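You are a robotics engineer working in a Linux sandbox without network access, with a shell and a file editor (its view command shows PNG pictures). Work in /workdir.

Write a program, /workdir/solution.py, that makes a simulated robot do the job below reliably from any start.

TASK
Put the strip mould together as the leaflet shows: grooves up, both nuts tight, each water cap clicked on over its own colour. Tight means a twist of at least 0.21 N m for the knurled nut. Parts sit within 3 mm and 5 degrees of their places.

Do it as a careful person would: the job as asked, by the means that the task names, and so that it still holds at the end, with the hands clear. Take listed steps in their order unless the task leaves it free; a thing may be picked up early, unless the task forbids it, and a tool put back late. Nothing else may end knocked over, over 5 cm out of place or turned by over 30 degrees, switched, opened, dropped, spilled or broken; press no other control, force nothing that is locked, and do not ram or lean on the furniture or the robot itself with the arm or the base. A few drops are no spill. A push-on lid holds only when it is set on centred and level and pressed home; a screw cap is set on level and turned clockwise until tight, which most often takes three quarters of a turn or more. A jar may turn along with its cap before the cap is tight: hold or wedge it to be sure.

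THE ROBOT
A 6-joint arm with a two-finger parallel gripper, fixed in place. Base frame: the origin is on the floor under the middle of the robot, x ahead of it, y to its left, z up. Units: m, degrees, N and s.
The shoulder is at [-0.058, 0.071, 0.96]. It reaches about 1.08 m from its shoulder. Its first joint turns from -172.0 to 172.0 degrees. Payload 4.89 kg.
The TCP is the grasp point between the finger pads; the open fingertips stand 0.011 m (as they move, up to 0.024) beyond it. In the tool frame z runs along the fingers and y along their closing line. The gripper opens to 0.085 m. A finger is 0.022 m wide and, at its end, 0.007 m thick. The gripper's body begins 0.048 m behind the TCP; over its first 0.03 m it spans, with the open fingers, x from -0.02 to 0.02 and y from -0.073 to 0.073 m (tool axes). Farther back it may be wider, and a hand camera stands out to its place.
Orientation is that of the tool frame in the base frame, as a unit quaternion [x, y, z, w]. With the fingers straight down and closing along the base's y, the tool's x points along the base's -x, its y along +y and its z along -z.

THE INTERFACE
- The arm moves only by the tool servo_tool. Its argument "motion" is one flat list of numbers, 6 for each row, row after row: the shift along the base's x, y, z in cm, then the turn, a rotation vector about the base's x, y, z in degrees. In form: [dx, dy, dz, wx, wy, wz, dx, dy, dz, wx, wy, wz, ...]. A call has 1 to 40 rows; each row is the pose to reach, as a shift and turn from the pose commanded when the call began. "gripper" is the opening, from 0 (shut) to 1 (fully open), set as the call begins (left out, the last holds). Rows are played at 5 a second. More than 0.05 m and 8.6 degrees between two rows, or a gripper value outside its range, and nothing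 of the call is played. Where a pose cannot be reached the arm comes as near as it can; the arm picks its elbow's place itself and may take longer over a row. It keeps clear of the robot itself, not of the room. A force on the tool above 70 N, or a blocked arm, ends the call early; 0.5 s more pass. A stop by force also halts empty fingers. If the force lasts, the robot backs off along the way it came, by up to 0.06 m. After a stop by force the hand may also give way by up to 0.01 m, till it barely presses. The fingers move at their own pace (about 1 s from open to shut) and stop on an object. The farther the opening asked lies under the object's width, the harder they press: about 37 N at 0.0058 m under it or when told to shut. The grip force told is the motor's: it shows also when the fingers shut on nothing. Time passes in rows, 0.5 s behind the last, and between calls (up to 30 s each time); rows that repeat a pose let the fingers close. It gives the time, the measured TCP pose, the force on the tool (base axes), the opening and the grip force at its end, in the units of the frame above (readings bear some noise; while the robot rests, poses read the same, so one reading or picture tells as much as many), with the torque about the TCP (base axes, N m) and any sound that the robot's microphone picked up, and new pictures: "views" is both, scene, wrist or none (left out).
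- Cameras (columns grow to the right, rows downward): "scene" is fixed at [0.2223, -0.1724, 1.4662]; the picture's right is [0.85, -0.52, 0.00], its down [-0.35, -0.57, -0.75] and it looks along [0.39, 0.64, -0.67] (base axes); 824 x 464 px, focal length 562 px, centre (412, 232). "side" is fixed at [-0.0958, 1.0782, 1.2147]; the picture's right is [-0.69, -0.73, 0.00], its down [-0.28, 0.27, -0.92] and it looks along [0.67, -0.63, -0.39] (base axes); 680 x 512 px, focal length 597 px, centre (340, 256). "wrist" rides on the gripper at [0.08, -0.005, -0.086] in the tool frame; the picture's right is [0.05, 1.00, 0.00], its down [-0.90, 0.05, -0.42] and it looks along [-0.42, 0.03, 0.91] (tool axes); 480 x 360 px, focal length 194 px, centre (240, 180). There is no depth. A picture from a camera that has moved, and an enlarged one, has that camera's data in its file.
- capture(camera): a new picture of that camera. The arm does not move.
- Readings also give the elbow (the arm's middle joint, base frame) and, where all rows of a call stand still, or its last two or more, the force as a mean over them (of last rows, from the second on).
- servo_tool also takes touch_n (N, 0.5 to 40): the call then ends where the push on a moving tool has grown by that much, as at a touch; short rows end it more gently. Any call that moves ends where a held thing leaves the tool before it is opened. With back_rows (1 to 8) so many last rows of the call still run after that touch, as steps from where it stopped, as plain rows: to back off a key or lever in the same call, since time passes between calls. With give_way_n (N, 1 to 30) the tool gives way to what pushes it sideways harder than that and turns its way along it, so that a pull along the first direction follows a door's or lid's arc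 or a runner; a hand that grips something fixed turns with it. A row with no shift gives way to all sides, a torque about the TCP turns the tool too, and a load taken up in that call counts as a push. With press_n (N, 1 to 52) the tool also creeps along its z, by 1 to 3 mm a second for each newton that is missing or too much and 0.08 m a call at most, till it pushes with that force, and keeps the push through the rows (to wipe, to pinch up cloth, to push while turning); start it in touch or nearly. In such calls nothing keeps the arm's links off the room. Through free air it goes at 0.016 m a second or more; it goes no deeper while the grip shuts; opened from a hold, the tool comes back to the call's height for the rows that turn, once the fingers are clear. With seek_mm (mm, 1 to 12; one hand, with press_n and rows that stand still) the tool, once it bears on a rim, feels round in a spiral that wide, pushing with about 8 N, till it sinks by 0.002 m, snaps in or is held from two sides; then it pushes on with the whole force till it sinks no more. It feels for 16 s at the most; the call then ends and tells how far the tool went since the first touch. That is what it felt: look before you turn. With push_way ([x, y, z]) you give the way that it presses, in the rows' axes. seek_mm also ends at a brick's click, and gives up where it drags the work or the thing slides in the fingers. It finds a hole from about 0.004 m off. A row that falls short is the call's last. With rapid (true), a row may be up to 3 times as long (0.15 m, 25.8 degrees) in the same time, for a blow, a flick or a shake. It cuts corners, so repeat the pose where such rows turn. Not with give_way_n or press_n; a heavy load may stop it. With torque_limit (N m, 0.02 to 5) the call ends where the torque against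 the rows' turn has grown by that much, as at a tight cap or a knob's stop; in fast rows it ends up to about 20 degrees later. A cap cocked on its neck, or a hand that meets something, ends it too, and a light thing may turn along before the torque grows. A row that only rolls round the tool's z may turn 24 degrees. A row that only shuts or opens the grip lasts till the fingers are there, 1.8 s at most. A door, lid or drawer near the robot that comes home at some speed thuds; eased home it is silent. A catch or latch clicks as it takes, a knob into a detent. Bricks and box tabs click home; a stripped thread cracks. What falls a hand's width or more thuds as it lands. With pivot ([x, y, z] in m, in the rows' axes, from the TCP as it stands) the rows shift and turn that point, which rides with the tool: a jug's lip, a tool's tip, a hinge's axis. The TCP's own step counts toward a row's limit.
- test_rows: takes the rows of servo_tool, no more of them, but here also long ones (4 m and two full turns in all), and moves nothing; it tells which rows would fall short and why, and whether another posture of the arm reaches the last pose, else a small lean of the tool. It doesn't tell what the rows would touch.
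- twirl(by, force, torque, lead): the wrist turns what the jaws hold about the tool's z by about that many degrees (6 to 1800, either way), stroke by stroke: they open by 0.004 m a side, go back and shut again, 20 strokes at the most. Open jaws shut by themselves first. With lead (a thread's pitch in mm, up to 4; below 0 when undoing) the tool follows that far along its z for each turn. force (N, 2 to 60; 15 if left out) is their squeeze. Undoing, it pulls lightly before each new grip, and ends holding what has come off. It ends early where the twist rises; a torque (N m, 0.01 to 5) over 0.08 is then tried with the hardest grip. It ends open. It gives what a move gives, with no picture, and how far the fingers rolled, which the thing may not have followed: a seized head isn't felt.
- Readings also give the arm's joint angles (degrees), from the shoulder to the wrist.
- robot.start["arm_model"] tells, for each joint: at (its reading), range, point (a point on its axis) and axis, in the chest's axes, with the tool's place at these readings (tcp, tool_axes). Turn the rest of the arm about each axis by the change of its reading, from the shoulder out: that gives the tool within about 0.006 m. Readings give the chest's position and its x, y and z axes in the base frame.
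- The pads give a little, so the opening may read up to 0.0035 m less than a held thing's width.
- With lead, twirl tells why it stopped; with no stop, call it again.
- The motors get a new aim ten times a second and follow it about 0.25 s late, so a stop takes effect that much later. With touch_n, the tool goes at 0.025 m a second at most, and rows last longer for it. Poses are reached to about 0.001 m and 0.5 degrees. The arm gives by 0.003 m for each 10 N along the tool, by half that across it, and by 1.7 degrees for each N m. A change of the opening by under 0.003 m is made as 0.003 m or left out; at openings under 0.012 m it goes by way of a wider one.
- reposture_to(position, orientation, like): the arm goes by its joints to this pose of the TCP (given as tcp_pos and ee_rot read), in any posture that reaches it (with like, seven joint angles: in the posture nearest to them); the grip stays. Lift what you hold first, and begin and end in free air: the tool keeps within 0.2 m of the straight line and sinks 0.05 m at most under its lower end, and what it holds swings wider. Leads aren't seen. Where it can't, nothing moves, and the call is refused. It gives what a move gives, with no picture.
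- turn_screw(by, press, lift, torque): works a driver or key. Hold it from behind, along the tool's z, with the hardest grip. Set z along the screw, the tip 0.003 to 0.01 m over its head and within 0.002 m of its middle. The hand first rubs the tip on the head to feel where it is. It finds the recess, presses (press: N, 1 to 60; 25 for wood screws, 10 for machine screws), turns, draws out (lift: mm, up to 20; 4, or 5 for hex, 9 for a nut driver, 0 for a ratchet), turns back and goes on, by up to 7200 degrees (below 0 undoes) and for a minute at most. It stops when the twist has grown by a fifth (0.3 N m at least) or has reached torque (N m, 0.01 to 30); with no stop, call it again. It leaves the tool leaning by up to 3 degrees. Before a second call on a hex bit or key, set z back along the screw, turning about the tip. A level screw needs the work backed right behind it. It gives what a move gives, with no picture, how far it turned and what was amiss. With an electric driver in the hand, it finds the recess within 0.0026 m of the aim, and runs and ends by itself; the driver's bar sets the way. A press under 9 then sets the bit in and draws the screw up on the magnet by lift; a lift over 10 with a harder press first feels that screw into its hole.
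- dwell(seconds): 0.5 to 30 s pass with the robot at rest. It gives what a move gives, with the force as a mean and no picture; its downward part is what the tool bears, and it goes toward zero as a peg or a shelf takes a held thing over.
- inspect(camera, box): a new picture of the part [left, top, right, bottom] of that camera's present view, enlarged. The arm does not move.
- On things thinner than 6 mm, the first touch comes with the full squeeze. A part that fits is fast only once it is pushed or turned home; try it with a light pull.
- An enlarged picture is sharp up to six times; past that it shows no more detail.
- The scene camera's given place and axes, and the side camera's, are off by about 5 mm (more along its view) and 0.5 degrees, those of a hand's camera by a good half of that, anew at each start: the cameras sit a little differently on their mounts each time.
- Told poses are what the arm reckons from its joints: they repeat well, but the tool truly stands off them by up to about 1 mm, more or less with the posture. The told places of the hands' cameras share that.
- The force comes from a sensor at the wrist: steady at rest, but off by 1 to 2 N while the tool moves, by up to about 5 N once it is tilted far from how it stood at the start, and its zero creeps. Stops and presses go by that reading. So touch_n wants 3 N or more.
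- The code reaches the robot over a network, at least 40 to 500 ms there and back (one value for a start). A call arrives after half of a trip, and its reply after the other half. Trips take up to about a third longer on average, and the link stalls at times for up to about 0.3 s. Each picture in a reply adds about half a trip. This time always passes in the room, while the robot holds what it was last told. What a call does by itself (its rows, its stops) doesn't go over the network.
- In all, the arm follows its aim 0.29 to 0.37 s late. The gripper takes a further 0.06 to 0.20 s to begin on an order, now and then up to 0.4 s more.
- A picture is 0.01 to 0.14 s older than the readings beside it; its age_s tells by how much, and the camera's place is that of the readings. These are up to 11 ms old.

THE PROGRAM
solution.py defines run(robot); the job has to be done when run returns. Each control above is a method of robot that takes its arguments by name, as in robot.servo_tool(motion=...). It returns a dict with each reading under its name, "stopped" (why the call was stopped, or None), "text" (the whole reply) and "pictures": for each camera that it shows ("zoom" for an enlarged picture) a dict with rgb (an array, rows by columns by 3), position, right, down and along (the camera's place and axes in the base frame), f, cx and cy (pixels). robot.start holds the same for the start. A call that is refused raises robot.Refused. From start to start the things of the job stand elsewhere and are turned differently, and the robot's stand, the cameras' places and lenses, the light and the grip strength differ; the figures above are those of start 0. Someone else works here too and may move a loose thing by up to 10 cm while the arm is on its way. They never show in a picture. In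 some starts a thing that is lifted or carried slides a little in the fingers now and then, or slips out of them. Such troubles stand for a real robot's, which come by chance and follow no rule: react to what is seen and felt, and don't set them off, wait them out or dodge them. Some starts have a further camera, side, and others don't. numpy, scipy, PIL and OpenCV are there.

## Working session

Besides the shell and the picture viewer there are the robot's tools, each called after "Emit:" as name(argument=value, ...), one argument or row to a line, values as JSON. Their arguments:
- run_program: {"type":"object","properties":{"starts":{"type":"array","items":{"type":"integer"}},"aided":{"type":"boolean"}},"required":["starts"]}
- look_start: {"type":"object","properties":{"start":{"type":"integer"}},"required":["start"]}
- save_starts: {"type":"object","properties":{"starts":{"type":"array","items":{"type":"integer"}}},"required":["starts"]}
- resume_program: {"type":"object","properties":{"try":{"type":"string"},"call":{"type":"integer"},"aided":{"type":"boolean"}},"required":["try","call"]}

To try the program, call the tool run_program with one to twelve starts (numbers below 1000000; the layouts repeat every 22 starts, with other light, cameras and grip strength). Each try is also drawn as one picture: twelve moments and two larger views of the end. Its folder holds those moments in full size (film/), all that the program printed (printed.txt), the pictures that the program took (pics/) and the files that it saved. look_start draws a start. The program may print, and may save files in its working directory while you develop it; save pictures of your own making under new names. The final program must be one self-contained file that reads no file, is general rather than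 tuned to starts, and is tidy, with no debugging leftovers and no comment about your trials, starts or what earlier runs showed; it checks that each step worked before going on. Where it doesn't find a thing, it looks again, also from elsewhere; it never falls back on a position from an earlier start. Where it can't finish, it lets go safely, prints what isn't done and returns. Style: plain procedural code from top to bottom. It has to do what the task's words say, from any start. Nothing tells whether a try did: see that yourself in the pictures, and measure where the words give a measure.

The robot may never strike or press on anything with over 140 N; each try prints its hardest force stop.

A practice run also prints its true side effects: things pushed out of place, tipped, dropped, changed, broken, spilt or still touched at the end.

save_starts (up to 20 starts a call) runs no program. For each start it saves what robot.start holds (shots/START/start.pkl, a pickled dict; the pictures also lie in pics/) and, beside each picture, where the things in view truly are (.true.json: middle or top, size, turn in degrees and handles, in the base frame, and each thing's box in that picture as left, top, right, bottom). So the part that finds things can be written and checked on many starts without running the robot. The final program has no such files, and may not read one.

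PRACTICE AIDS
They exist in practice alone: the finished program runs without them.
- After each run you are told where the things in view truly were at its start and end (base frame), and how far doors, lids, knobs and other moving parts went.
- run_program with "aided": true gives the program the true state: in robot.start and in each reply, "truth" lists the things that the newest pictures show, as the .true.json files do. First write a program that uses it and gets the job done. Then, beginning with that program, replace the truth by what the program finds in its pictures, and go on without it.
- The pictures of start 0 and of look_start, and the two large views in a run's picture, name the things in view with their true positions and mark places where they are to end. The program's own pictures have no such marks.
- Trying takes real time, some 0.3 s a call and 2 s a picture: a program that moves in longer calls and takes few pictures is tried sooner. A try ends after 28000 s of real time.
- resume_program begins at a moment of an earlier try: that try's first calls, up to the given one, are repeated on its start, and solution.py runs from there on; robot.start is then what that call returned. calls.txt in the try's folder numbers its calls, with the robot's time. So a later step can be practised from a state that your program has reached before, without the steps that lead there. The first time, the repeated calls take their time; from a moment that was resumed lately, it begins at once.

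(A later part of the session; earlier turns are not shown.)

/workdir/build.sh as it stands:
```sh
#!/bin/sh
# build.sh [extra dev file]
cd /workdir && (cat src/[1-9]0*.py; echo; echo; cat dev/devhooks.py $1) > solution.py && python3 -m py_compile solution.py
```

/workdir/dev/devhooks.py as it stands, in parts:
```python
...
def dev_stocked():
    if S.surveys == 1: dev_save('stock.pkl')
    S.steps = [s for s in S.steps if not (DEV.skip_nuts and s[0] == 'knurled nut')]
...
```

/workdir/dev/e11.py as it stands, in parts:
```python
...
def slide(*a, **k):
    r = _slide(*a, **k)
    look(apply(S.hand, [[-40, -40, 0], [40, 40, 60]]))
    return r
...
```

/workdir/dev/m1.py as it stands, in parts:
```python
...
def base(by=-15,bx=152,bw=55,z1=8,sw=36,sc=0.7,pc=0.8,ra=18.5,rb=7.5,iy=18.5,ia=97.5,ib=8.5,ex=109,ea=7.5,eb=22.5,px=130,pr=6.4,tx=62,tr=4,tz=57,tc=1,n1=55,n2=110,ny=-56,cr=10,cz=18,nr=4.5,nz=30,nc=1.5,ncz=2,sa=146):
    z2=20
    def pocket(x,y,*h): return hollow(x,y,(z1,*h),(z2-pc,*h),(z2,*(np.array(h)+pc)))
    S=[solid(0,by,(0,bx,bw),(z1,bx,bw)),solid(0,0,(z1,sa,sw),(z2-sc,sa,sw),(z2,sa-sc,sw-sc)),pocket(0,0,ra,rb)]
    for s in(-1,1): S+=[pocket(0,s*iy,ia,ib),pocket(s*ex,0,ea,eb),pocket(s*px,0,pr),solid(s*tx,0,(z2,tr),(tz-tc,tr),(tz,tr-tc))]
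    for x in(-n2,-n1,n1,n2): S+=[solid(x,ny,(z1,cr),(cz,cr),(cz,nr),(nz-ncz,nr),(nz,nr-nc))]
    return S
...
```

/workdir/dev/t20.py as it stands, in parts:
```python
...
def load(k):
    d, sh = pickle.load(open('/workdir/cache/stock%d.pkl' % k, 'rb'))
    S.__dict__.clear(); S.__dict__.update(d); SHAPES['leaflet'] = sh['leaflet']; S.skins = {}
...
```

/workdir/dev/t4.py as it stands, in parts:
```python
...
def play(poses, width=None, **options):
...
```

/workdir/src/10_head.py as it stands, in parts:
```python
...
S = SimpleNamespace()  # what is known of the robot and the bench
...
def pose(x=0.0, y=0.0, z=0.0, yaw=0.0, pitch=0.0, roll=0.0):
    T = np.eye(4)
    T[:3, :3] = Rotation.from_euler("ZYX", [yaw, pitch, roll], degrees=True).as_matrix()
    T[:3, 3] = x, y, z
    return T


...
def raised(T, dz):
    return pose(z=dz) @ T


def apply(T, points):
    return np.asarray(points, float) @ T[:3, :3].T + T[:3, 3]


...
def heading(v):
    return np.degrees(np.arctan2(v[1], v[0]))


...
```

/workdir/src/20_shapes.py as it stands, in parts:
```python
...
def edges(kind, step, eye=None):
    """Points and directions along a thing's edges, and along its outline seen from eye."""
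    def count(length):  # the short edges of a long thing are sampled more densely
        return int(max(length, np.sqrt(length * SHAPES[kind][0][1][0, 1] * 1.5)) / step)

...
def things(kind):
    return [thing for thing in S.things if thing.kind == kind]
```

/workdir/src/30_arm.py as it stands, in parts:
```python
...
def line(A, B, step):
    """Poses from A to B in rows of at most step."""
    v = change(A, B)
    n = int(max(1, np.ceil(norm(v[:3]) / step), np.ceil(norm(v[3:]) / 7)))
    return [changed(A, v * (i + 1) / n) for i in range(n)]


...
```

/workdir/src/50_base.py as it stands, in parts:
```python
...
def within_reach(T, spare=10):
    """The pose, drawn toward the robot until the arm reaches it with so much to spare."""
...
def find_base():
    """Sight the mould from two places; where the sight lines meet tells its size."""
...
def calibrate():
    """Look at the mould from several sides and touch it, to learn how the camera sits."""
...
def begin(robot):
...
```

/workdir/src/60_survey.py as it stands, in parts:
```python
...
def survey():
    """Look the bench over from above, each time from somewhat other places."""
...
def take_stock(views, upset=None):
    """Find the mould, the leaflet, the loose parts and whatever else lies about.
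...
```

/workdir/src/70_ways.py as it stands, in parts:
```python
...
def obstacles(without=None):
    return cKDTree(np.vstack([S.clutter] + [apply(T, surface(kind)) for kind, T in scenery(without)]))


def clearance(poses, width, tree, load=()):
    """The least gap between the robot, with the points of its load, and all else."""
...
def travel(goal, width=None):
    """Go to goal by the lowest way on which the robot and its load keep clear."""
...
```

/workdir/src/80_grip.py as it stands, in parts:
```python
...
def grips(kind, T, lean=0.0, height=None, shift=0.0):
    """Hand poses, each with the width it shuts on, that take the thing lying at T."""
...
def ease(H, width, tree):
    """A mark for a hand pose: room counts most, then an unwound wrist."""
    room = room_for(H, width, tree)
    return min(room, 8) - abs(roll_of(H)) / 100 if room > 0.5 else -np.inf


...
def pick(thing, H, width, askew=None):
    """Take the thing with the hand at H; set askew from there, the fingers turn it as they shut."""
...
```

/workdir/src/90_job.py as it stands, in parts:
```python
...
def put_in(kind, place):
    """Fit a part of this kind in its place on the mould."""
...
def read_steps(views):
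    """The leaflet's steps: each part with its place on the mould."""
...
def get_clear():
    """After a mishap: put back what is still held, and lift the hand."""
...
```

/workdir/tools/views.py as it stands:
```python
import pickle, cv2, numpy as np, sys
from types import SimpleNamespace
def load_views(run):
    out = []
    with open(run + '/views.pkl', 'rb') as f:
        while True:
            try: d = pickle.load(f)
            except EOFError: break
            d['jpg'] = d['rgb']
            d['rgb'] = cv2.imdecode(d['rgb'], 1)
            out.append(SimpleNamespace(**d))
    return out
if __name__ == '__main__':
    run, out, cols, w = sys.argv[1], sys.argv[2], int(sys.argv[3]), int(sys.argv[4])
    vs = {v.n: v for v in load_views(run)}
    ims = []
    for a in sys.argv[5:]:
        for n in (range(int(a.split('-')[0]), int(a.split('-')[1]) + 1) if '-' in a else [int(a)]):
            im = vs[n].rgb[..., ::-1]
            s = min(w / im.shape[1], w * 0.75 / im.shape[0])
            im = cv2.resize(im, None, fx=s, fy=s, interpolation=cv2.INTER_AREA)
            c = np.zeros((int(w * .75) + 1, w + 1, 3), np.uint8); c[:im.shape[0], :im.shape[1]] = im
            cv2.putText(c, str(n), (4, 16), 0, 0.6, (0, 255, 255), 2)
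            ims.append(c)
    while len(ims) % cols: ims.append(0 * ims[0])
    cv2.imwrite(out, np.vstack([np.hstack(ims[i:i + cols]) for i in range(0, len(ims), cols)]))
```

View /tmp/a.png

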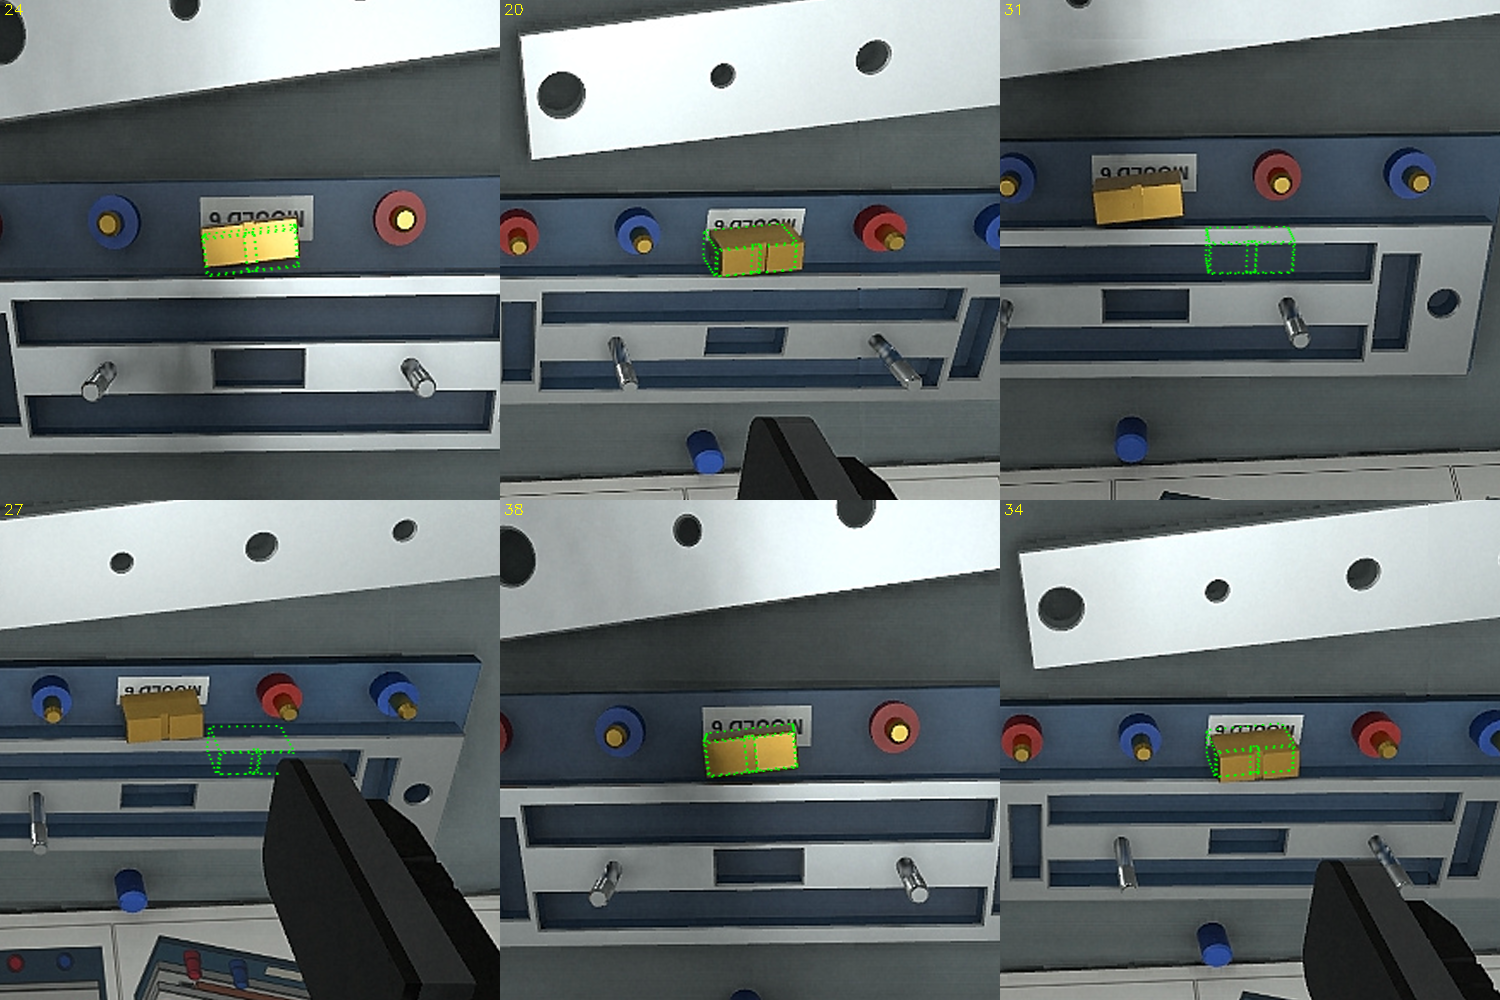

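```bash
cd /workdir && cat > /tmp/v.py <<'E'
exec(open('/workdir/dev/off.py').read())
for r in ['027_start%d' % k for k in (73, 74, 77, 79)] + ['020_start26']:
    states = []
    with open('/workdir/runs/%s/views.pkl' % r, 'rb') as f:
        while True:
            try: d = pickle.load(f)
            except EOFError: break
            states.append((d['n'], d['state'], len(d['rgb'])))
    last = None
    for i, (n, s, _) in enumerate(states):
        da = s['dropped_at']
        if da is not None and (last is None or norm(da - last) > 0):
            last = da; B = inv(s['base']); took = s['taken'][0]
            kind = min(s['things'], key=lambda t: norm(t.pose[:3, 3] - took[:3, 3])).kind
            after = states[i + 7][1]
            T = min([t for t in after['things'] if t.kind == kind and not t.fitted], key=lambda t: norm(t.pose[:2, 3] - da)).pose
            print(r, n, kind, 'from', (B @ took)[:2, 3].round(), 'stop', apply(B, [*da, 0])[:2].round(), 'landed', (B @ T)[:2, 3].round(), T[2, 2].round(2), 'lag', norm(T[:2, 3] - da).round())
E
python3 /tmp/v.py; cat dev/e9.py; cat dev/t16.py; grep -h "left the tool" runs/0*/dev.log | grep -o "mv t=[0-9]* n=[0-9]*\|row [0-9]*" | paste - - | tr '\n' ';'
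```

```text
027_start73 55 end stop from [-354.  -19.] stop [-244.  -82.] landed [-285.  -58.] 1.0 lag 48.0
027_start74 18 runner block from [  36. -198.] stop [ 0. -0.] landed [  2. -45.] 1.0 lag 45.0
027_start77 59 top plate from [ -62. -128.] stop [ -62. -128.] landed [ -62. -127.] 1.0 lag 1.0
027_start77 68 top plate from [ -61. -127.] stop [ -61. -127.] landed [ -61. -128.] 1.0 lag 1.0
027_start77 98 locating ring from [ 268. -102.] stop [188. -97.] landed [ 267. -102.] 1.0 lag 79.0
027_start79 38 end stop from [364.  27.] stop [ 342. -117.] landed [353. -44.] 1.0 lag 74.0
027_start79 67 top plate from [ -10. -141.] stop [ -10. -141.] landed [ -10. -141.] 1.0 lag 0.0
020_start26 61 guide bush from [367. 132.] stop [367. 131.] landed [359. 137.] 0.0 lag 10.0
def run(robot):
    begin(robot); find_base(); calibrate()
    views = survey(); take_stock(views); S.steps = read_steps(views)
    rng = np.random.default_rng(int(S.scale * 1e6))
    seen = set()
    for thing in list(S.things):
        kind = thing.kind
        if kind in ('base', 'leaflet', 'rack', 'top plate'): continue
        tilt = kind in seen or (KIT[kind] == 1 and rng.random() < 0.6)
        seen.add(kind)
        tree = obstacles(thing)
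        gs = [(ease(H, w + 12, tree) + (w / 5 if tilt and kind in ('end stop', 'runner block') else -w / 15), H, w) for H, w in grips(kind, thing.pose)]
        e, H, w = max(gs, key=lambda g: g[0])
        if e == -np.inf or (inv(S.base) @ thing.pose)[1, 3] > 40: continue
        try:
            pick(thing, H, w); S.failed = []
            up = raised(S.aim, 35 if tilt else 50)
            slide(up)
            if kind == 'guide pillar':
                up = pose(*S.base[:3, 0] * 30) @ up; slide(up)
            if tilt:
                opts = [up @ pose(z=20) @ pose(**{ax: a}) @ pose(z=-20) for a in (50, -50) for ax in (['roll'] if is_long(kind) else ['pitch'])]
                T = max(opts, key=lambda T: min(slack(T), clearance([T], 60, tree)))
                if min(slack(T), clearance([T], 60, tree)) > 5: slide(T, rest=2)
                else: tilt = False
            goal = pose(*-S.base[:3, 0] * np.sign((inv(S.base) @ up)[0, 3]) * 15) @ S.aim
            play(line(S.aim, goal, 5) + [goal] * 8, width=S.width + 30)
            S.held = None
            thing.pose = pose(*(S.hand[:2, 3] - thing.pose[:2, 3])) @ thing.pose
            slide(within_reach(raised(up, 70)), rest=1)
            r = robot.capture(camera='wrist')
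            ts = [t for t in r['truth'] if t['name'].split()[-1] == kind.split()[-1]]
            t = min(ts, key=lambda t: norm(np.array(t['centre'][:2]) * 1000 - goal[:2, 3])) if ts else None
            print(kind, 'tilted' if tilt else 'plain', t and (t['tilt'], round(t['centre'][2] * 1000 - S.table), round(norm(np.array(t['centre'][:2]) * 1000 - goal[:2, 3]))))
        except Trouble as t:
            print(kind, t); get_clear()
    dev_save('state.pkl')
    print('clock', S.reply['clock'])
    truth = []
    _mosaic = mosaic
    def mos(*a):
        v = _mosaic(*a); truth.extend(robot.capture(camera='wrist')['truth']); return v
    globals()['mosaic'] = mos
    views = survey()
    pickle.dump(truth, open('truth.pkl', 'wb'))
    dev_save('stock.pkl')
exec(open('/workdir/dev/off.py').read())
VERB = '-v' in sys.argv
def dev(*a):
    if VERB or a[0].startswith('STOCK'): print('   ', *[round(float(x),2) if isinstance(x,(float,np.floating)) else x for x in a])
ims = []
for k in [int(a) for a in sys.argv[1:] if a.isdigit()]:
    run_ = '/workdir/runs/018_start%d' % k
    _, vs = restore(run_)
    views = surveys_of(vs)[-1]
    use_state(views[-1]); S.failed = []; S.upset = set(KIT) - {'rack', 'top plate'}
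    t0 = time.time()
    S.mishap = things('rack')[0].pose[:2, 3] + S.base[:2, 0] * 15
    take_stock(views)
    maps = bench_maps(views)
    for kind in KIT:
        if kind not in ('rack', 'top plate', 'guide pillar'): find_fallen(kind, views, maps)
    print(k, 'time', round(time.time() - t0), {kind: lacking(kind) for kind in KIT if lacking(kind)})
    S.steps = read_steps(views); dev_save('/workdir/cache/fallen%d.pkl' % k)
    for th in S.things[2:]:
        if th.pose[2, 2] < 0.99 and th.kind != 'leaflet':
            ims.append(crop_overlay(nearest_views(views, th.pose[:3, 3], 1)[0], th.kind, th.pose, 170, margin=15))
            cv2.putText(ims[-1], '%d %s %d' % (k, th.kind[:7], angle_between(th.pose[:3, 2], [0, 0, 1])), (3, 160), 0, 0.45, (0, 255, 255))
sheet(ims, 9, '/tmp/f%s.png' % sys.argv[1])
mv t=264 n=17	row 1;mv t=612 n=21	row 6;mv t=203 n=20	row 4;mv t=192 n=22	row 6;mv t=290 n=22	row 4;mv t=350 n=21	row 4;mv t=291 n=9	row 8;mv t=98 n=11	row 10;mv t=440 n=12	row 5;mv t=544 n=35	row 5;mv t=767 n=19	row 7;mv t=252 n=28	row 9;mv t=452 n=12	row 5;
```

```bash
cd /workdir && cat > dev/e13.py <<'E'
def run(robot):
    begin(robot); find_base(); calibrate()
    views = survey(); take_stock(views); S.steps = read_steps(views); dev_stocked()
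    rng = np.random.default_rng(int(S.scale * 1e6))
    late = int(open('/workdir/cache/late.txt').read().count(str(round(robot.start['tcp_pos'][0], 2)))) if 0 else rng.random() < 0.5
    xs = list(rng.permutation([-125, -42, 42, 125]))
    def on_mould(): return apply(S.base, [xs.pop() + rng.uniform(-12, 12), rng.uniform(-68, 15), 0])
    def on(kind, x, y): return apply(things(kind)[0].pose, [x + rng.uniform(-20, 20), rng.uniform(-y, y), 0])
    if late:
        for kind, place in S.steps:
            if kind in ('cavity insert', 'guide pillar', 'top plate'):
                try: put_in(kind, place)
                except Trouble as t: print(t); return
        drops = [(kind, on_mould()) for kind in rng.permutation(['guide bush', 'sprue bush', 'locating ring', 'knurled nut', 'red cap', 'blue cap'])[:4]]
        drops.append((rng.choice(['guide bush', 'knurled nut', 'red cap']), on('rack', 0, 28)))
    else:
        drops = [(kind, on_mould()) for kind in ('runner block', 'end stop', 'guide pillar')]
        drops += [('end stop', on('top plate', 90, 32)), ('cavity insert', on('top plate', -90, 30))]
    for kind, at in drops:
        kind = str(kind)
        options = [(ease(H, w + 12, tree) - w / 15, th, H, w) for th in things(kind) if not th.fitted for tree in [obstacles(th)] for H, w in grips(kind, th.pose)]
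        e, thing, H, w = max(options, key=lambda g: g[0])
        if e == -np.inf: print('skip', kind); continue
        try:
            pick(thing, H, w); S.failed = []
            T = pose(*at[:2], S.table, heading(thing.pose[:, 0])); tree = obstacles(thing)
            T = raised(T, 90)
            while tree.query(apply(T, edges(kind, 4)[0]))[0].min() > 14 and T[2, 3] > S.table + 27 and clearance([T @ inv(S.grip)], w + 30, tree) > 12: T = raised(T, -2)
            travel(T @ inv(S.grip))
            goal = pose(*S.base[:3, 1] * 10 + [0, 0, 5]) @ S.aim
            play(line(S.aim, goal, 4) + [goal] * 5, width=S.width + 25)
            S.held = None; S.things = [t for t in S.things if t is not thing]; S.dropped_at = at[:2]; S.dropped = kind, T
            S.clutter = np.vstack([S.clutter, apply(raised(T, -10), edges(kind, 4)[0])])
            slide(within_reach(raised(goal, 70)), rest=1)
            survey()
            print(kind, (inv(S.base) @ T)[:3, 3].round())
        except Trouble as t:
            print(kind, t); get_clear()
E
./build.sh dev/e13.py
```

```text
(no output)
```

Emit:
run_program(
  starts=[0,3,4,9,10,13,16,20,21,12],
  aided=true,
)

```text
start 0: the program ran to its end; ended at 312 s after 438 calls; force stops 0; side effects: none; picture: runs/028_start0/film.png
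truly, at the start (base frame, m): mould base middle [0.678, 0.551, 0.764], turned -81.0 degrees; guide pillar middle [0.709, 0.32, 0.768], turned 48.0 degrees; cavity insert middle [0.514, 0.697, 0.747], turned 13.0 degrees; end stop middle [0.499, 0.816, 0.747], turned 135.0 degrees; guide bush middle [0.818, 0.283, 0.746], turned 88.0 degrees; guide pillar middle [0.754, 0.32, 0.768], turned -172.0 degrees; cavity insert middle [0.61, 0.792, 0.747], turned 1.0 degrees; end stop middle [0.636, 0.24, 0.747], turned -35.0 degrees; guide bush middle [0.5, 0.221, 0.746], turned 93.0 degrees; runner block middle [0.601, 0.153, 0.747], turned -165.0 degrees; top plate middle [0.557, 0.523, 0.742], turned -79.0 degrees; sprue bush middle [0.508, 0.152, 0.747], turned -14.0 degrees; locating ring middle [0.513, 0.325, 0.74], turned -64.0 degrees; knurled nut middle [0.509, 0.426, 0.743], turned 128.0 degrees; knurled nut middle [0.686, 0.839, 0.743], turned -16.0 degrees; blue water cap middle [0.457, 0.515, 0.745], turned -88.0 degrees
truly, at the end (base frame, m): mould base middle [0.678, 0.551, 0.764], turned -81.0 degrees; guide pillar middle [0.709, 0.32, 0.768], turned 48.0 degrees; cavity insert middle [0.563, 0.603, 0.762], turned 16.0 degrees; end stop middle [0.499, 0.816, 0.747], turned 135.0 degrees; guide bush middle [0.818, 0.283, 0.746], turned 88.0 degrees; guide pillar middle [0.698, 0.43, 0.784], turned 179.0 degrees; cavity insert middle [0.61, 0.792, 0.747], turned 1.0 degrees; end stop middle [0.611, 0.503, 0.743], turned 169.0 degrees; guide bush middle [0.5, 0.221, 0.746], turned 93.0 degrees; runner block middle [0.641, 0.672, 0.767], turned -135.0 degrees; top plate middle [0.557, 0.523, 0.742], turned -79.0 degrees; sprue bush middle [0.508, 0.152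, 0.747], turned -14.0 degrees; locating ring middle [0.513, 0.325, 0.74], turned -64.0 degrees; knurled nut middle [0.509, 0.426, 0.743], turned 128.0 degrees; knurled nut middle [0.686, 0.839, 0.743], turned -16.0 degrees; blue water cap middle [0.457, 0.515, 0.745], turned -88.0 degrees
runner block [-121.  -28.   40.]
end stop [ 48. -60.  42.]
guide pillar [124. -15.  32.]
skip end stop
cavity insert [ -70. -121.   38.]

start 3: the program ran to its end; ended at 90 s after 113 calls; force stops 0; side effects: none; picture: runs/028_start3/film.png
truly, at the start (base frame, m): mould base middle [0.672, 0.312, 0.772], turned -93.0 degrees; guide pillar middle [0.627, 0.086, 0.775], turned -98.0 degrees; cavity insert middle [0.599, 0.562, 0.754], turned 30.0 degrees; end stop middle [0.615, 0.678, 0.754], turned -171.0 degrees; guide bush middle [0.532, -0.014, 0.753], turned 14.0 degrees; guide pillar middle [0.672, 0.08, 0.775], turned -98.0 degrees; cavity insert middle [0.465, 0.474, 0.754], turned -90.0 degrees; end stop middle [0.74, 0.738, 0.754], turned 26.0 degrees; guide bush middle [0.742, 0.033, 0.753], turned 108.0 degrees; runner block middle [0.502, 0.717, 0.754], turned 104.0 degrees; top plate middle [0.516, 0.322, 0.749], turned -92.0 degrees; sprue bush middle [0.582, -0.043, 0.754], turned -99.0 degrees; locating ring middle [0.517, 0.087, 0.748], turned -162.0 degrees; knurled nut middle [0.472, -0.009, 0.751], turned 166.0 degrees; knurled nut middle [0.501, -0.074, 0.751], turned -90.0 degrees; blue water cap middle [0.566, 0.179, 0.752], turned 6.0 degrees
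truly, at the end (base frame, m): mould base middle [0.672, 0.312, 0.772], turned -93.0 degrees; guide pillar middle [0.627, 0.086, 0.775], turned -98.0 degrees; cavity insert middle [0.595, 0.619, 0.754], turned 27.0 degrees; end stop middle [0.615, 0.678, 0.754], turned -171.0 degrees; guide bush middle [0.532, -0.014, 0.753], turned 14.0 degrees; guide pillar middle [0.672, 0.08, 0.775], turned -98.0 degrees; cavity insert middle [0.465, 0.474, 0.754], turned -90.0 degrees; end stop middle [0.74, 0.738, 0.754], turned 26.0 degrees; guide bush middle [0.742, 0.033, 0.753], turned 108.0 degrees; runner block middle [0.502, 0.717, 0.754], turned 104.0 degrees; top plate middle [0.516, 0.322, 0.749], turned -92.0 degrees; sprue bush middle [0.582, -0.043, 0.754], turned -99.0 degrees; locating ring middle [0.517, 0.087, 0.748], turned -162.0 degrees; knurled nut middle [0.472, -0.009, 0.751], turned 166.0 degrees; knurled nut middle [0.501, -0.074, 0.751], turned -90.0 degrees; blue water cap middle [0.566, 0.179, 0.752], turned 6.0 degrees
the cavity insert is not where it was

start 4: the program ran to its end; ended at 340 s after 519 calls; force stops 0; side effects: none; picture: runs/028_start4/film.png
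truly, at the start (base frame, m): mould base middle [0.764, 0.403, 0.772], turned -94.0 degrees; guide pillar middle [0.732, 0.152, 0.776], turned -100.0 degrees; cavity insert middle [0.714, 0.595, 0.754], turned 16.0 degrees; end stop middle [0.536, 0.425, 0.754], turned 162.0 degrees; guide bush middle [0.883, 0.027, 0.753], turned 162.0 degrees; guide pillar middle [0.765, 0.12, 0.776], turned -169.0 degrees; cavity insert middle [0.67, 0.728, 0.754], turned -113.0 degrees; end stop middle [0.949, 0.119, 0.754], turned -28.0 degrees; guide bush middle [0.585, 0.735, 0.753], turned -96.0 degrees; runner block middle [0.668, 0.068, 0.754], turned -120.0 degrees; top plate middle [0.645, 0.387, 0.749], turned 84.0 degrees; sprue bush middle [0.612, 0.079, 0.754], turned 75.0 degrees; locating ring middle [0.553, 0.311, 0.747], turned 76.0 degrees; knurled nut middle [0.872, 0.153, 0.751], turned -166.0 degrees; knurled nut middle [0.56, 0.592, 0.751], turned 114.0 degrees; blue water cap middle [0.526, 0.153, 0.752], turned 166.0 degrees
truly, at the end (base frame, m): mould base middle [0.764, 0.403, 0.772], turned -94.0 degrees; guide pillar middle [0.697, 0.573, 0.749], turned -73.0 degrees; cavity insert middle [0.662, 0.448, 0.766], turned 31.0 degrees; end stop middle [0.778, 0.423, 0.771], turned 13.0 degrees; guide bush middle [0.883, 0.027, 0.753], turned 162.0 degrees; guide pillar middle [0.765, 0.12, 0.776], turned -169.0 degrees; cavity insert middle [0.67, 0.728, 0.754], turned -113.0 degrees; end stop middle [0.635, 0.277, 0.762], turned -6.0 degrees; guide bush middle [0.585, 0.735, 0.753], turned -96.0 degrees; runner block middle [0.71, 0.37, 0.762], turned -124.0 degrees; top plate middle [0.645, 0.387, 0.749], turned 84.0 degrees; sprue bush middle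 [0.612, 0.079, 0.754], turned 75.0 degrees; locating ring middle [0.553, 0.311, 0.747], turned 76.0 degrees; knurled nut middle [0.872, 0.153, 0.751], turned -166.0 degrees; knurled nut middle [0.56, 0.592, 0.751], turned 114.0 degrees; blue water cap middle [0.526, 0.153, 0.752], turned 166.0 degrees
runner block [ 37. -67.  42.]
end stop [-37. -26.  62.]
guide pillar [-117.  -51.   44.]
end stop [ 127. -153.   26.]
cavity insert [ -59. -131.   90.]

start 9: the program ran to its end; ended at 605 s after 657 calls; force stops 0; side effects: none; picture: runs/028_start9/film.png
truly, at the start (base frame, m): mould base middle [0.652, 0.332, 0.77], turned -99.0 degrees; guide pillar middle [0.646, 0.108, 0.774], turned -91.0 degrees; cavity insert middle [0.629, 0.545, 0.752], turned 0.0 degrees; end stop middle [0.54, 0.601, 0.752], turned 60.0 degrees; guide bush middle [0.639, 0.009, 0.751], turned 96.0 degrees; guide pillar middle [0.692, 0.107, 0.774], turned -91.0 degrees; cavity insert middle [0.758, 0.672, 0.752], turned 52.0 degrees; end stop middle [0.572, 0.704, 0.752], turned -165.0 degrees; guide bush middle [0.442, 0.117, 0.751], turned -100.0 degrees; runner block middle [0.642, 0.635, 0.752], turned -126.0 degrees; top plate middle [0.53, 0.371, 0.747], turned -93.0 degrees; sprue bush middle [0.807, 0.029, 0.752], turned -45.0 degrees; locating ring middle [0.725, 0.014, 0.745], turned 78.0 degrees; knurled nut middle [0.463, 0.067, 0.748], turned 8.0 degrees; knurled nut middle [0.536, 0.072, 0.748], turned -1.0 degrees; blue water cap middle [0.547, 0.119, 0.75], turned -98.0 degrees
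truly, at the end (base frame, m): mould base middle [0.652, 0.332, 0.77], turned -99.0 degrees; guide pillar middle [0.646, 0.2, 0.778], turned -84.0 degrees; cavity insert middle [0.686, 0.327, 0.76], turned 80.0 degrees; end stop middle [0.54, 0.601, 0.752], turned 60.0 degrees; guide bush middle [0.575, 0.332, 0.751], turned 104.0 degrees; guide pillar middle [0.689, 0.46, 0.778], turned -69.0 degrees; cavity insert middle [0.648, 0.333, 0.76], turned 80.0 degrees; end stop middle [0.572, 0.704, 0.752], turned -165.0 degrees; guide bush middle [0.636, 0.118, 0.769], turned -101.0 degrees; runner block middle [0.642, 0.635, 0.752], turned -126.0 degrees; top plate middle [0.667, 0.33, 0.777], turned -99.0 degrees; sprue bush middle [0.639, 0.464, 0.76], turned -7.0 degrees; locating ring middle [0.687, 0.36, 0.788], turned 76.0 degrees; knurled nut middle [0.463, 0.067, 0.748], turned 8.0 degrees; knurled nut middle [0.536, 0.072, 0.748], turned -1.0 degrees; blue water cap middle [0.547, 0.119, 0.75], turned -98.0 degrees
locating ring [-34.  13.  68.]
sprue bush [-119.  -33.   54.]
red cap [134. -68.  32.]
guide bush [ 53. -51.  42.]
guide bush [209.   4.  30.]

start 10: the program ran to its end; ended at 475 s after 519 calls; force stops 0; side effects: bush on the floor; picture: runs/028_start10/film.png
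truly, at the start (base frame, m): mould base middle [0.619, 0.419, 0.771], turned -83.0 degrees; guide pillar middle [0.641, 0.196, 0.775], turned 35.0 degrees; cavity insert middle [0.529, 0.608, 0.753], turned -2.0 degrees; end stop middle [0.487, 0.139, 0.753], turned -103.0 degrees; guide bush middle [0.398, 0.548, 0.752], turned -140.0 degrees; guide pillar middle [0.687, 0.203, 0.775], turned 45.0 degrees; cavity insert middle [0.561, 0.654, 0.753], turned 7.0 degrees; end stop middle [0.554, 0.058, 0.753], turned 90.0 degrees; guide bush middle [0.488, 0.218, 0.752], turned -64.0 degrees; runner block middle [0.788, 0.102, 0.753], turned 106.0 degrees; top plate middle [0.478, 0.427, 0.748], turned -94.0 degrees; sprue bush middle [0.403, 0.447, 0.753], turned 133.0 degrees; locating ring middle [0.638, 0.072, 0.746], turned -18.0 degrees; knurled nut middle [0.489, 0.059, 0.75], turned -167.0 degrees; knurled nut middle [0.421, 0.19, 0.75], turned -66.0 degrees; blue water cap middle [0.43, 0.242, 0.751], turned -6.0 degrees
truly, at the end (base frame, m): mould base middle [0.619, 0.419, 0.771], turned -82.0 degrees; guide pillar middle [0.641, 0.196, 0.775], turned 35.0 degrees; cavity insert middle [0.529, 0.608, 0.753], turned -2.0 degrees; end stop middle [0.475, 0.332, 0.761], turned -8.0 degrees; guide bush middle [0.292, 0.393, 0.013], turned 173.0 degrees; guide pillar middle [0.576, 0.512, 0.762], turned -176.0 degrees; cavity insert middle [0.482, 0.552, 0.765], turned -29.0 degrees; end stop middle [0.667, 0.237, 0.749], turned 100.0 degrees; guide bush middle [0.488, 0.218, 0.752], turned -64.0 degrees; runner block middle [0.59, 0.408, 0.763], turned -83.0 degrees; top plate middle [0.478, 0.427, 0.748], turned -94.0 degrees; sprue bush middle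 [0.403, 0.447, 0.753], turned 133.0 degrees; locating ring middle [0.638, 0.072, 0.746], turned -18.0 degrees; knurled nut middle [0.489, 0.059, 0.75], turned -167.0 degrees; knurled nut middle [0.421, 0.19, 0.75], turned -66.0 degrees; blue water cap middle [0.43, 0.242, 0.751], turned -6.0 degrees
runner block [-48. -56.  44.]
end stop [130.  13.  32.]
guide pillar [-131.  -23.   32.]
end stop [  47. -166.   26.]
cavity insert [-104. -135.   44.]

start 13: the program ran to its end; ended at 381 s after 519 calls; force stops 0; side effects: none; picture: runs/028_start13/film.png
truly, at the start (base frame, m): mould base middle [0.561, -0.197, 0.766], turned -85.0 degrees; guide pillar middle [0.537, -0.414, 0.77], turned 15.0 degrees; cavity insert middle [0.504, 0.012, 0.749], turned -12.0 degrees; end stop middle [0.535, -0.474, 0.749], turned 103.0 degrees; guide bush middle [0.728, 0.082, 0.748], turned -180.0 degrees; guide pillar middle [0.578, -0.429, 0.77], turned 27.0 degrees; cavity insert middle [0.539, 0.176, 0.749], turned -178.0 degrees; end stop middle [0.631, -0.557, 0.749], turned 74.0 degrees; guide bush middle [0.327, -0.49, 0.748], turned 159.0 degrees; runner block middle [0.398, -0.456, 0.749], turned -52.0 degrees; top plate middle [0.434, -0.198, 0.744], turned -95.0 degrees; sprue bush middle [0.651, -0.442, 0.749], turned 114.0 degrees; locating ring middle [0.737, -0.526, 0.742], turned 70.0 degrees; knurled nut middle [0.625, 0.094, 0.745], turned -169.0 degrees; knurled nut middle [0.516, -0.567, 0.745], turned -175.0 degrees; blue water cap middle [0.413, -0.51, 0.747], turned -86.0 degrees
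truly, at the end (base frame, m): mould base middle [0.561, -0.197, 0.766], turned -85.0 degrees; guide pillar middle [0.537, -0.414, 0.77], turned 15.0 degrees; cavity insert middle [0.504, 0.012, 0.749], turned -12.0 degrees; end stop middle [0.435, -0.294, 0.761], turned 103.0 degrees; guide bush middle [0.728, 0.082, 0.748], turned -180.0 degrees; guide pillar middle [0.586, -0.241, 0.786], turned 33.0 degrees; cavity insert middle [0.43, -0.073, 0.758], turned -175.0 degrees; end stop middle [0.523, -0.335, 0.757], turned 75.0 degrees; guide bush middle [0.327, -0.49, 0.748], turned 159.0 degrees; runner block middle [0.529, -0.173, 0.764], turned -163.0 degrees; top plate middle [0.434, -0.198, 0.744], turned -95.0 degrees; sprue bush middle [0.651, -0.442, 0.749], turned 114.0 degrees; locating ring middle [0.737, -0.526, 0.742], turned 70.0 degrees; knurled nut middle [0.625, 0.094, 0.745], turned -169.0 degrees; knurled nut middle [0.516, -0.567, 0.745], turned -175.0 degrees; blue water cap middle [0.413, -0.51, 0.747], turned -86.0 degrees
runner block [-41. -48.  42.]
end stop [135. -57.  32.]
guide pillar [46.  6. 66.]
end stop [  87. -149.   26.]
cavity insert [-117. -132.   42.]

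start 16: the program ran to its end; ended at 457 s after 647 calls; force stops 0; side effects: none; picture: runs/028_start16/film.png
truly, at the start (base frame, m): mould base middle [0.616, 0.363, 0.766], turned -84.0 degrees; guide pillar middle [0.632, 0.147, 0.77], turned 149.0 degrees; cavity insert middle [0.517, 0.548, 0.749], turned -7.0 degrees; end stop middle [0.425, 0.488, 0.749], turned 51.0 degrees; guide bush middle [0.525, 0.198, 0.748], turned 122.0 degrees; guide pillar middle [0.673, 0.133, 0.77], turned 93.0 degrees; cavity insert middle [0.617, 0.609, 0.749], turned 3.0 degrees; end stop middle [0.467, 0.646, 0.749], turned 26.0 degrees; guide bush middle [0.443, 0.017, 0.748], turned 180.0 degrees; runner block middle [0.613, 0.037, 0.749], turned -144.0 degrees; top plate middle [0.479, 0.383, 0.744], turned -101.0 degrees; sprue bush middle [0.525, 0.121, 0.749], turned 80.0 degrees; locating ring middle [0.795, 0.054, 0.743], turned -85.0 degrees; knurled nut middle [0.462, 0.178, 0.746], turned -126.0 degrees; knurled nut middle [0.67, 0.0, 0.746], turned 7.0 degrees; blue water cap middle [0.504, 0.758, 0.747], turned -37.0 degrees
truly, at the end (base frame, m): mould base middle [0.616, 0.363, 0.766], turned -84.0 degrees; guide pillar middle [0.645, 0.239, 0.774], turned 158.0 degrees; cavity insert middle [0.612, 0.362, 0.757], turned 97.0 degrees; end stop middle [0.425, 0.488, 0.749], turned 51.0 degrees; guide bush middle [0.602, 0.538, 0.748], turned -93.0 degrees; guide pillar middle [0.616, 0.489, 0.774], turned 131.0 degrees; cavity insert middle [0.649, 0.366, 0.757], turned 96.0 degrees; end stop middle [0.467, 0.646, 0.749], turned 26.0 degrees; guide bush middle [0.443, 0.017, 0.748], turned 180.0 degrees; runner block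 middle [0.613, 0.037, 0.749], turned -144.0 degrees; top plate middle [0.63, 0.364, 0.773], turned -84.0 degrees; sprue bush middle [0.525, 0.121, 0.749], turned 80.0 degrees; locating ring middle [0.557, 0.338, 0.748], turned -135.0 degrees; knurled nut middle [0.462, 0.178, 0.746], turned -126.0 degrees; knurled nut middle [0.67, 0.0, 0.746], turned 7.0 degrees; blue water cap middle [0.493, 0.374, 0.746], turned -177.0 degrees
guide bush [-135.   -0.   74.]
blue cap [-42. -31.  54.]
locating ring [ 36. -45.  54.]
red cap [114.   6.  76.]
red cap [188. -26.  30.]

start 20: the program ran to its end; ended at 443 s after 564 calls; force stops 0; side effects: none; picture: runs/028_start20/film.png
truly, at the start (base frame, m): mould base middle [0.668, 0.336, 0.777], turned -90.0 degrees; guide pillar middle [0.634, 0.127, 0.781], turned -52.0 degrees; cavity insert middle [0.439, 0.456, 0.759], turned -95.0 degrees; end stop middle [0.626, 0.533, 0.759], turned -91.0 degrees; guide bush middle [0.527, 0.055, 0.758], turned -49.0 degrees; guide pillar middle [0.681, 0.133, 0.781], turned -103.0 degrees; cavity insert middle [0.721, 0.641, 0.759], turned -167.0 degrees; end stop middle [0.536, -0.019, 0.759], turned -69.0 degrees; guide bush middle [0.438, 0.045, 0.758], turned 39.0 degrees; runner block middle [0.805, 0.033, 0.759], turned -72.0 degrees; top plate middle [0.542, 0.334, 0.753], turned -83.0 degrees; sprue bush middle [0.471, 0.286, 0.759], turned 77.0 degrees; locating ring middle [0.494, 0.13, 0.752], turned 102.0 degrees; knurled nut middle [0.474, 0.388, 0.755], turned 61.0 degrees; knurled nut middle [0.614, 0.044, 0.755], turned 74.0 degrees; blue water cap middle [0.489, 0.577, 0.757], turned -175.0 degrees
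truly, at the end (base frame, m): 
sprue bush the fingers did not shut on the sprue bush
knurled nut [-133.  -52.   48.]
guide bush [-44. -66.  44.]
blue cap [ 52. -43.  56.]
red cap [213. -45.  32.]

start 21: the program ran to its end; ended at 478 s after 671 calls; force stops 0; side effects: none; picture: runs/028_start21/film.png
truly, at the start (base frame, m): mould base middle [0.784, 0.241, 0.768], turned -88.0 degrees; guide pillar middle [0.766, 0.03, 0.771], turned -112.0 degrees; cavity insert middle [0.702, 0.444, 0.751], turned -11.0 degrees; end stop middle [0.615, 0.6, 0.751], turned -102.0 degrees; guide bush middle [0.572, 0.222, 0.75], turned 8.0 degrees; guide pillar middle [0.806, 0.014, 0.771], turned -112.0 degrees; cavity insert middle [0.893, 0.53, 0.751], turned 14.0 degrees; end stop middle [0.839, 0.616, 0.751], turned -129.0 degrees; guide bush middle [0.865, -0.123, 0.75], turned 53.0 degrees; runner block middle [0.74, 0.565, 0.751], turned 70.0 degrees; top plate middle [0.658, 0.215, 0.746], turned -99.0 degrees; sprue bush middle [0.977, -0.1, 0.751], turned -34.0 degrees; locating ring middle [0.623, -0.028, 0.745], turned 89.0 degrees; knurled nut middle [0.902, -0.072, 0.747], turned 142.0 degrees; knurled nut middle [0.602, 0.035, 0.747], turned -56.0 degrees; blue water cap middle [0.565, 0.163, 0.749], turned 62.0 degrees
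truly, at the end (base frame, m): mould base middle [0.784, 0.241, 0.768], turned -88.0 degrees; guide pillar middle [0.794, 0.366, 0.775], turned -88.0 degrees; cavity insert middle [0.817, 0.243, 0.758], turned 92.0 degrees; end stop middle [0.615, 0.6, 0.751], turned -102.0 degrees; guide bush middle [0.572, 0.222, 0.75], turned 8.0 degrees; guide pillar middle [0.803, 0.117, 0.775], turned -103.0 degrees; cavity insert middle [0.781, 0.241, 0.758], turned 92.0 degrees; end stop middle [0.839, 0.616, 0.751], turned -129.0 degrees; guide bush middle [0.812, 0.286, 0.79], turned 70.0 degrees; runner block middle [0.74, 0.565, 0.751], turned 70.0 degrees; top plate middle [0.799, 0.242, 0.775], turned -88.0 degrees; sprue bush middle [0.977, -0.1, 0.751], turned -34.0 degrees; locating ring middle [0.796, 0.125, 0.797], turned 73.0 degrees; knurled nut middle [0.902, -0.072, 0.747], turned 142.0 degrees; knurled nut middle [0.602, 0.035, 0.747], turned -56.0 degrees; blue water cap middle [0.785, 0.401, 0.748], turned 2.0 degrees
red cap [36. 14. 58.]
locating ring [118. -11.  76.]
guide bush [-53.   7.  66.]
blue cap [-127.  -14.   74.]
red cap [236. -33.  30.]

start 12: the program ran to its end; ended at 688 s after 661 calls; force stops 0; side effects: none; picture: runs/028_start12/film.png
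truly, at the start (base frame, m): mould base middle [0.676, 0.466, 0.759], turned -74.0 degrees; guide pillar middle [0.704, 0.259, 0.763], turned 33.0 degrees; cavity insert middle [0.605, 0.657, 0.742], turned 5.0 degrees; end stop middle [0.478, 0.848, 0.742], turned -10.0 degrees; guide bush middle [0.852, 0.206, 0.741], turned 49.0 degrees; guide pillar middle [0.748, 0.258, 0.763], turned 38.0 degrees; cavity insert middle [0.678, 0.753, 0.742], turned 13.0 degrees; end stop middle [0.527, 0.869, 0.742], turned 26.0 degrees; guide bush middle [0.72, 0.196, 0.741], turned 6.0 degrees; runner block middle [0.913, 0.148, 0.742], turned 117.0 degrees; top plate middle [0.546, 0.408, 0.737], turned -80.0 degrees; sprue bush middle [0.786, 0.158, 0.742], turned -147.0 degrees; locating ring middle [0.555, 0.213, 0.736], turned -11.0 degrees; knurled nut middle [0.514, 0.177, 0.739], turned -87.0 degrees; knurled nut middle [0.546, 0.111, 0.739], turned 45.0 degrees; blue water cap middle [0.512, 0.804, 0.74], turned -60.0 degrees
truly, at the end (base frame, m): mould base middle [0.676, 0.466, 0.759], turned -74.0 degrees; guide pillar middle [0.656, 0.591, 0.767], turned 50.0 degrees; cavity insert middle [0.708, 0.475, 0.75], turned 106.0 degrees; end stop middle [0.478, 0.848, 0.742], turned -10.0 degrees; guide bush middle [0.852, 0.206, 0.741], turned 49.0 degrees; guide pillar middle [0.724, 0.348, 0.767], turned 40.0 degrees; cavity insert middle [0.672, 0.465, 0.75], turned 106.0 degrees; end stop middle [0.527, 0.869, 0.742], turned 26.0 degrees; guide bush middle [0.641, 0.441, 0.75], turned 20.0 degrees; runner block middle [0.913, 0.148, 0.742], turned 117.0 degrees; top plate middle [0.69, 0.47, 0.766], turned -74.0 degrees; sprue bush middle [0.603, 0.587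, 0.75], turned -143.0 degrees; locating ring middle [0.622, 0.507, 0.744], turned -20.0 degrees; knurled nut middle [0.514, 0.177, 0.739], turned -87.0 degrees; knurled nut middle [0.703, 0.239, 0.756], turned 46.0 degrees; blue water cap middle [0.512, 0.804, 0.74], turned -60.0 degrees
red cap [124. -41.  52.]
guide bush [ 39. -50.  40.]
sprue bush [-136.  -53.   26.]
locating ring [-52. -41.  54.]
knurled nut [226. -49.  30.]
```

```bash
cd /workdir && ls && wc -l src/*.py && cat build.sh final.sh
```

```text
__pycache__
build.sh
cache
dev
final.sh
pics
runs
shots
solution.py
src
src_bak_014b
src_bak_020
start0
tools
   78 src/10_head.py
  134 src/20_shapes.py
  157 src/30_arm.py
  241 src/40_vision.py
  150 src/50_base.py
  268 src/60_survey.py
   71 src/70_ways.py
  253 src/80_grip.py
  260 src/90_job.py
 1612 total
#!/bin/sh
# build.sh [extra dev file]
cd /workdir && (cat src/[1-9]0*.py; echo; echo; cat dev/devhooks.py $1) > solution.py && python3 -m py_compile solution.py
#!/bin/sh
cd /workdir && cat src/[1-9]0*.py | grep -v '#dev$' | python3 -c "
import sys, re
sys.stdout.write(re.sub(r'\n{4,}', '\n\n\n', sys.stdin.read()).rstrip() + '\n')" > solution.py && python3 -m py_compile solution.py
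```

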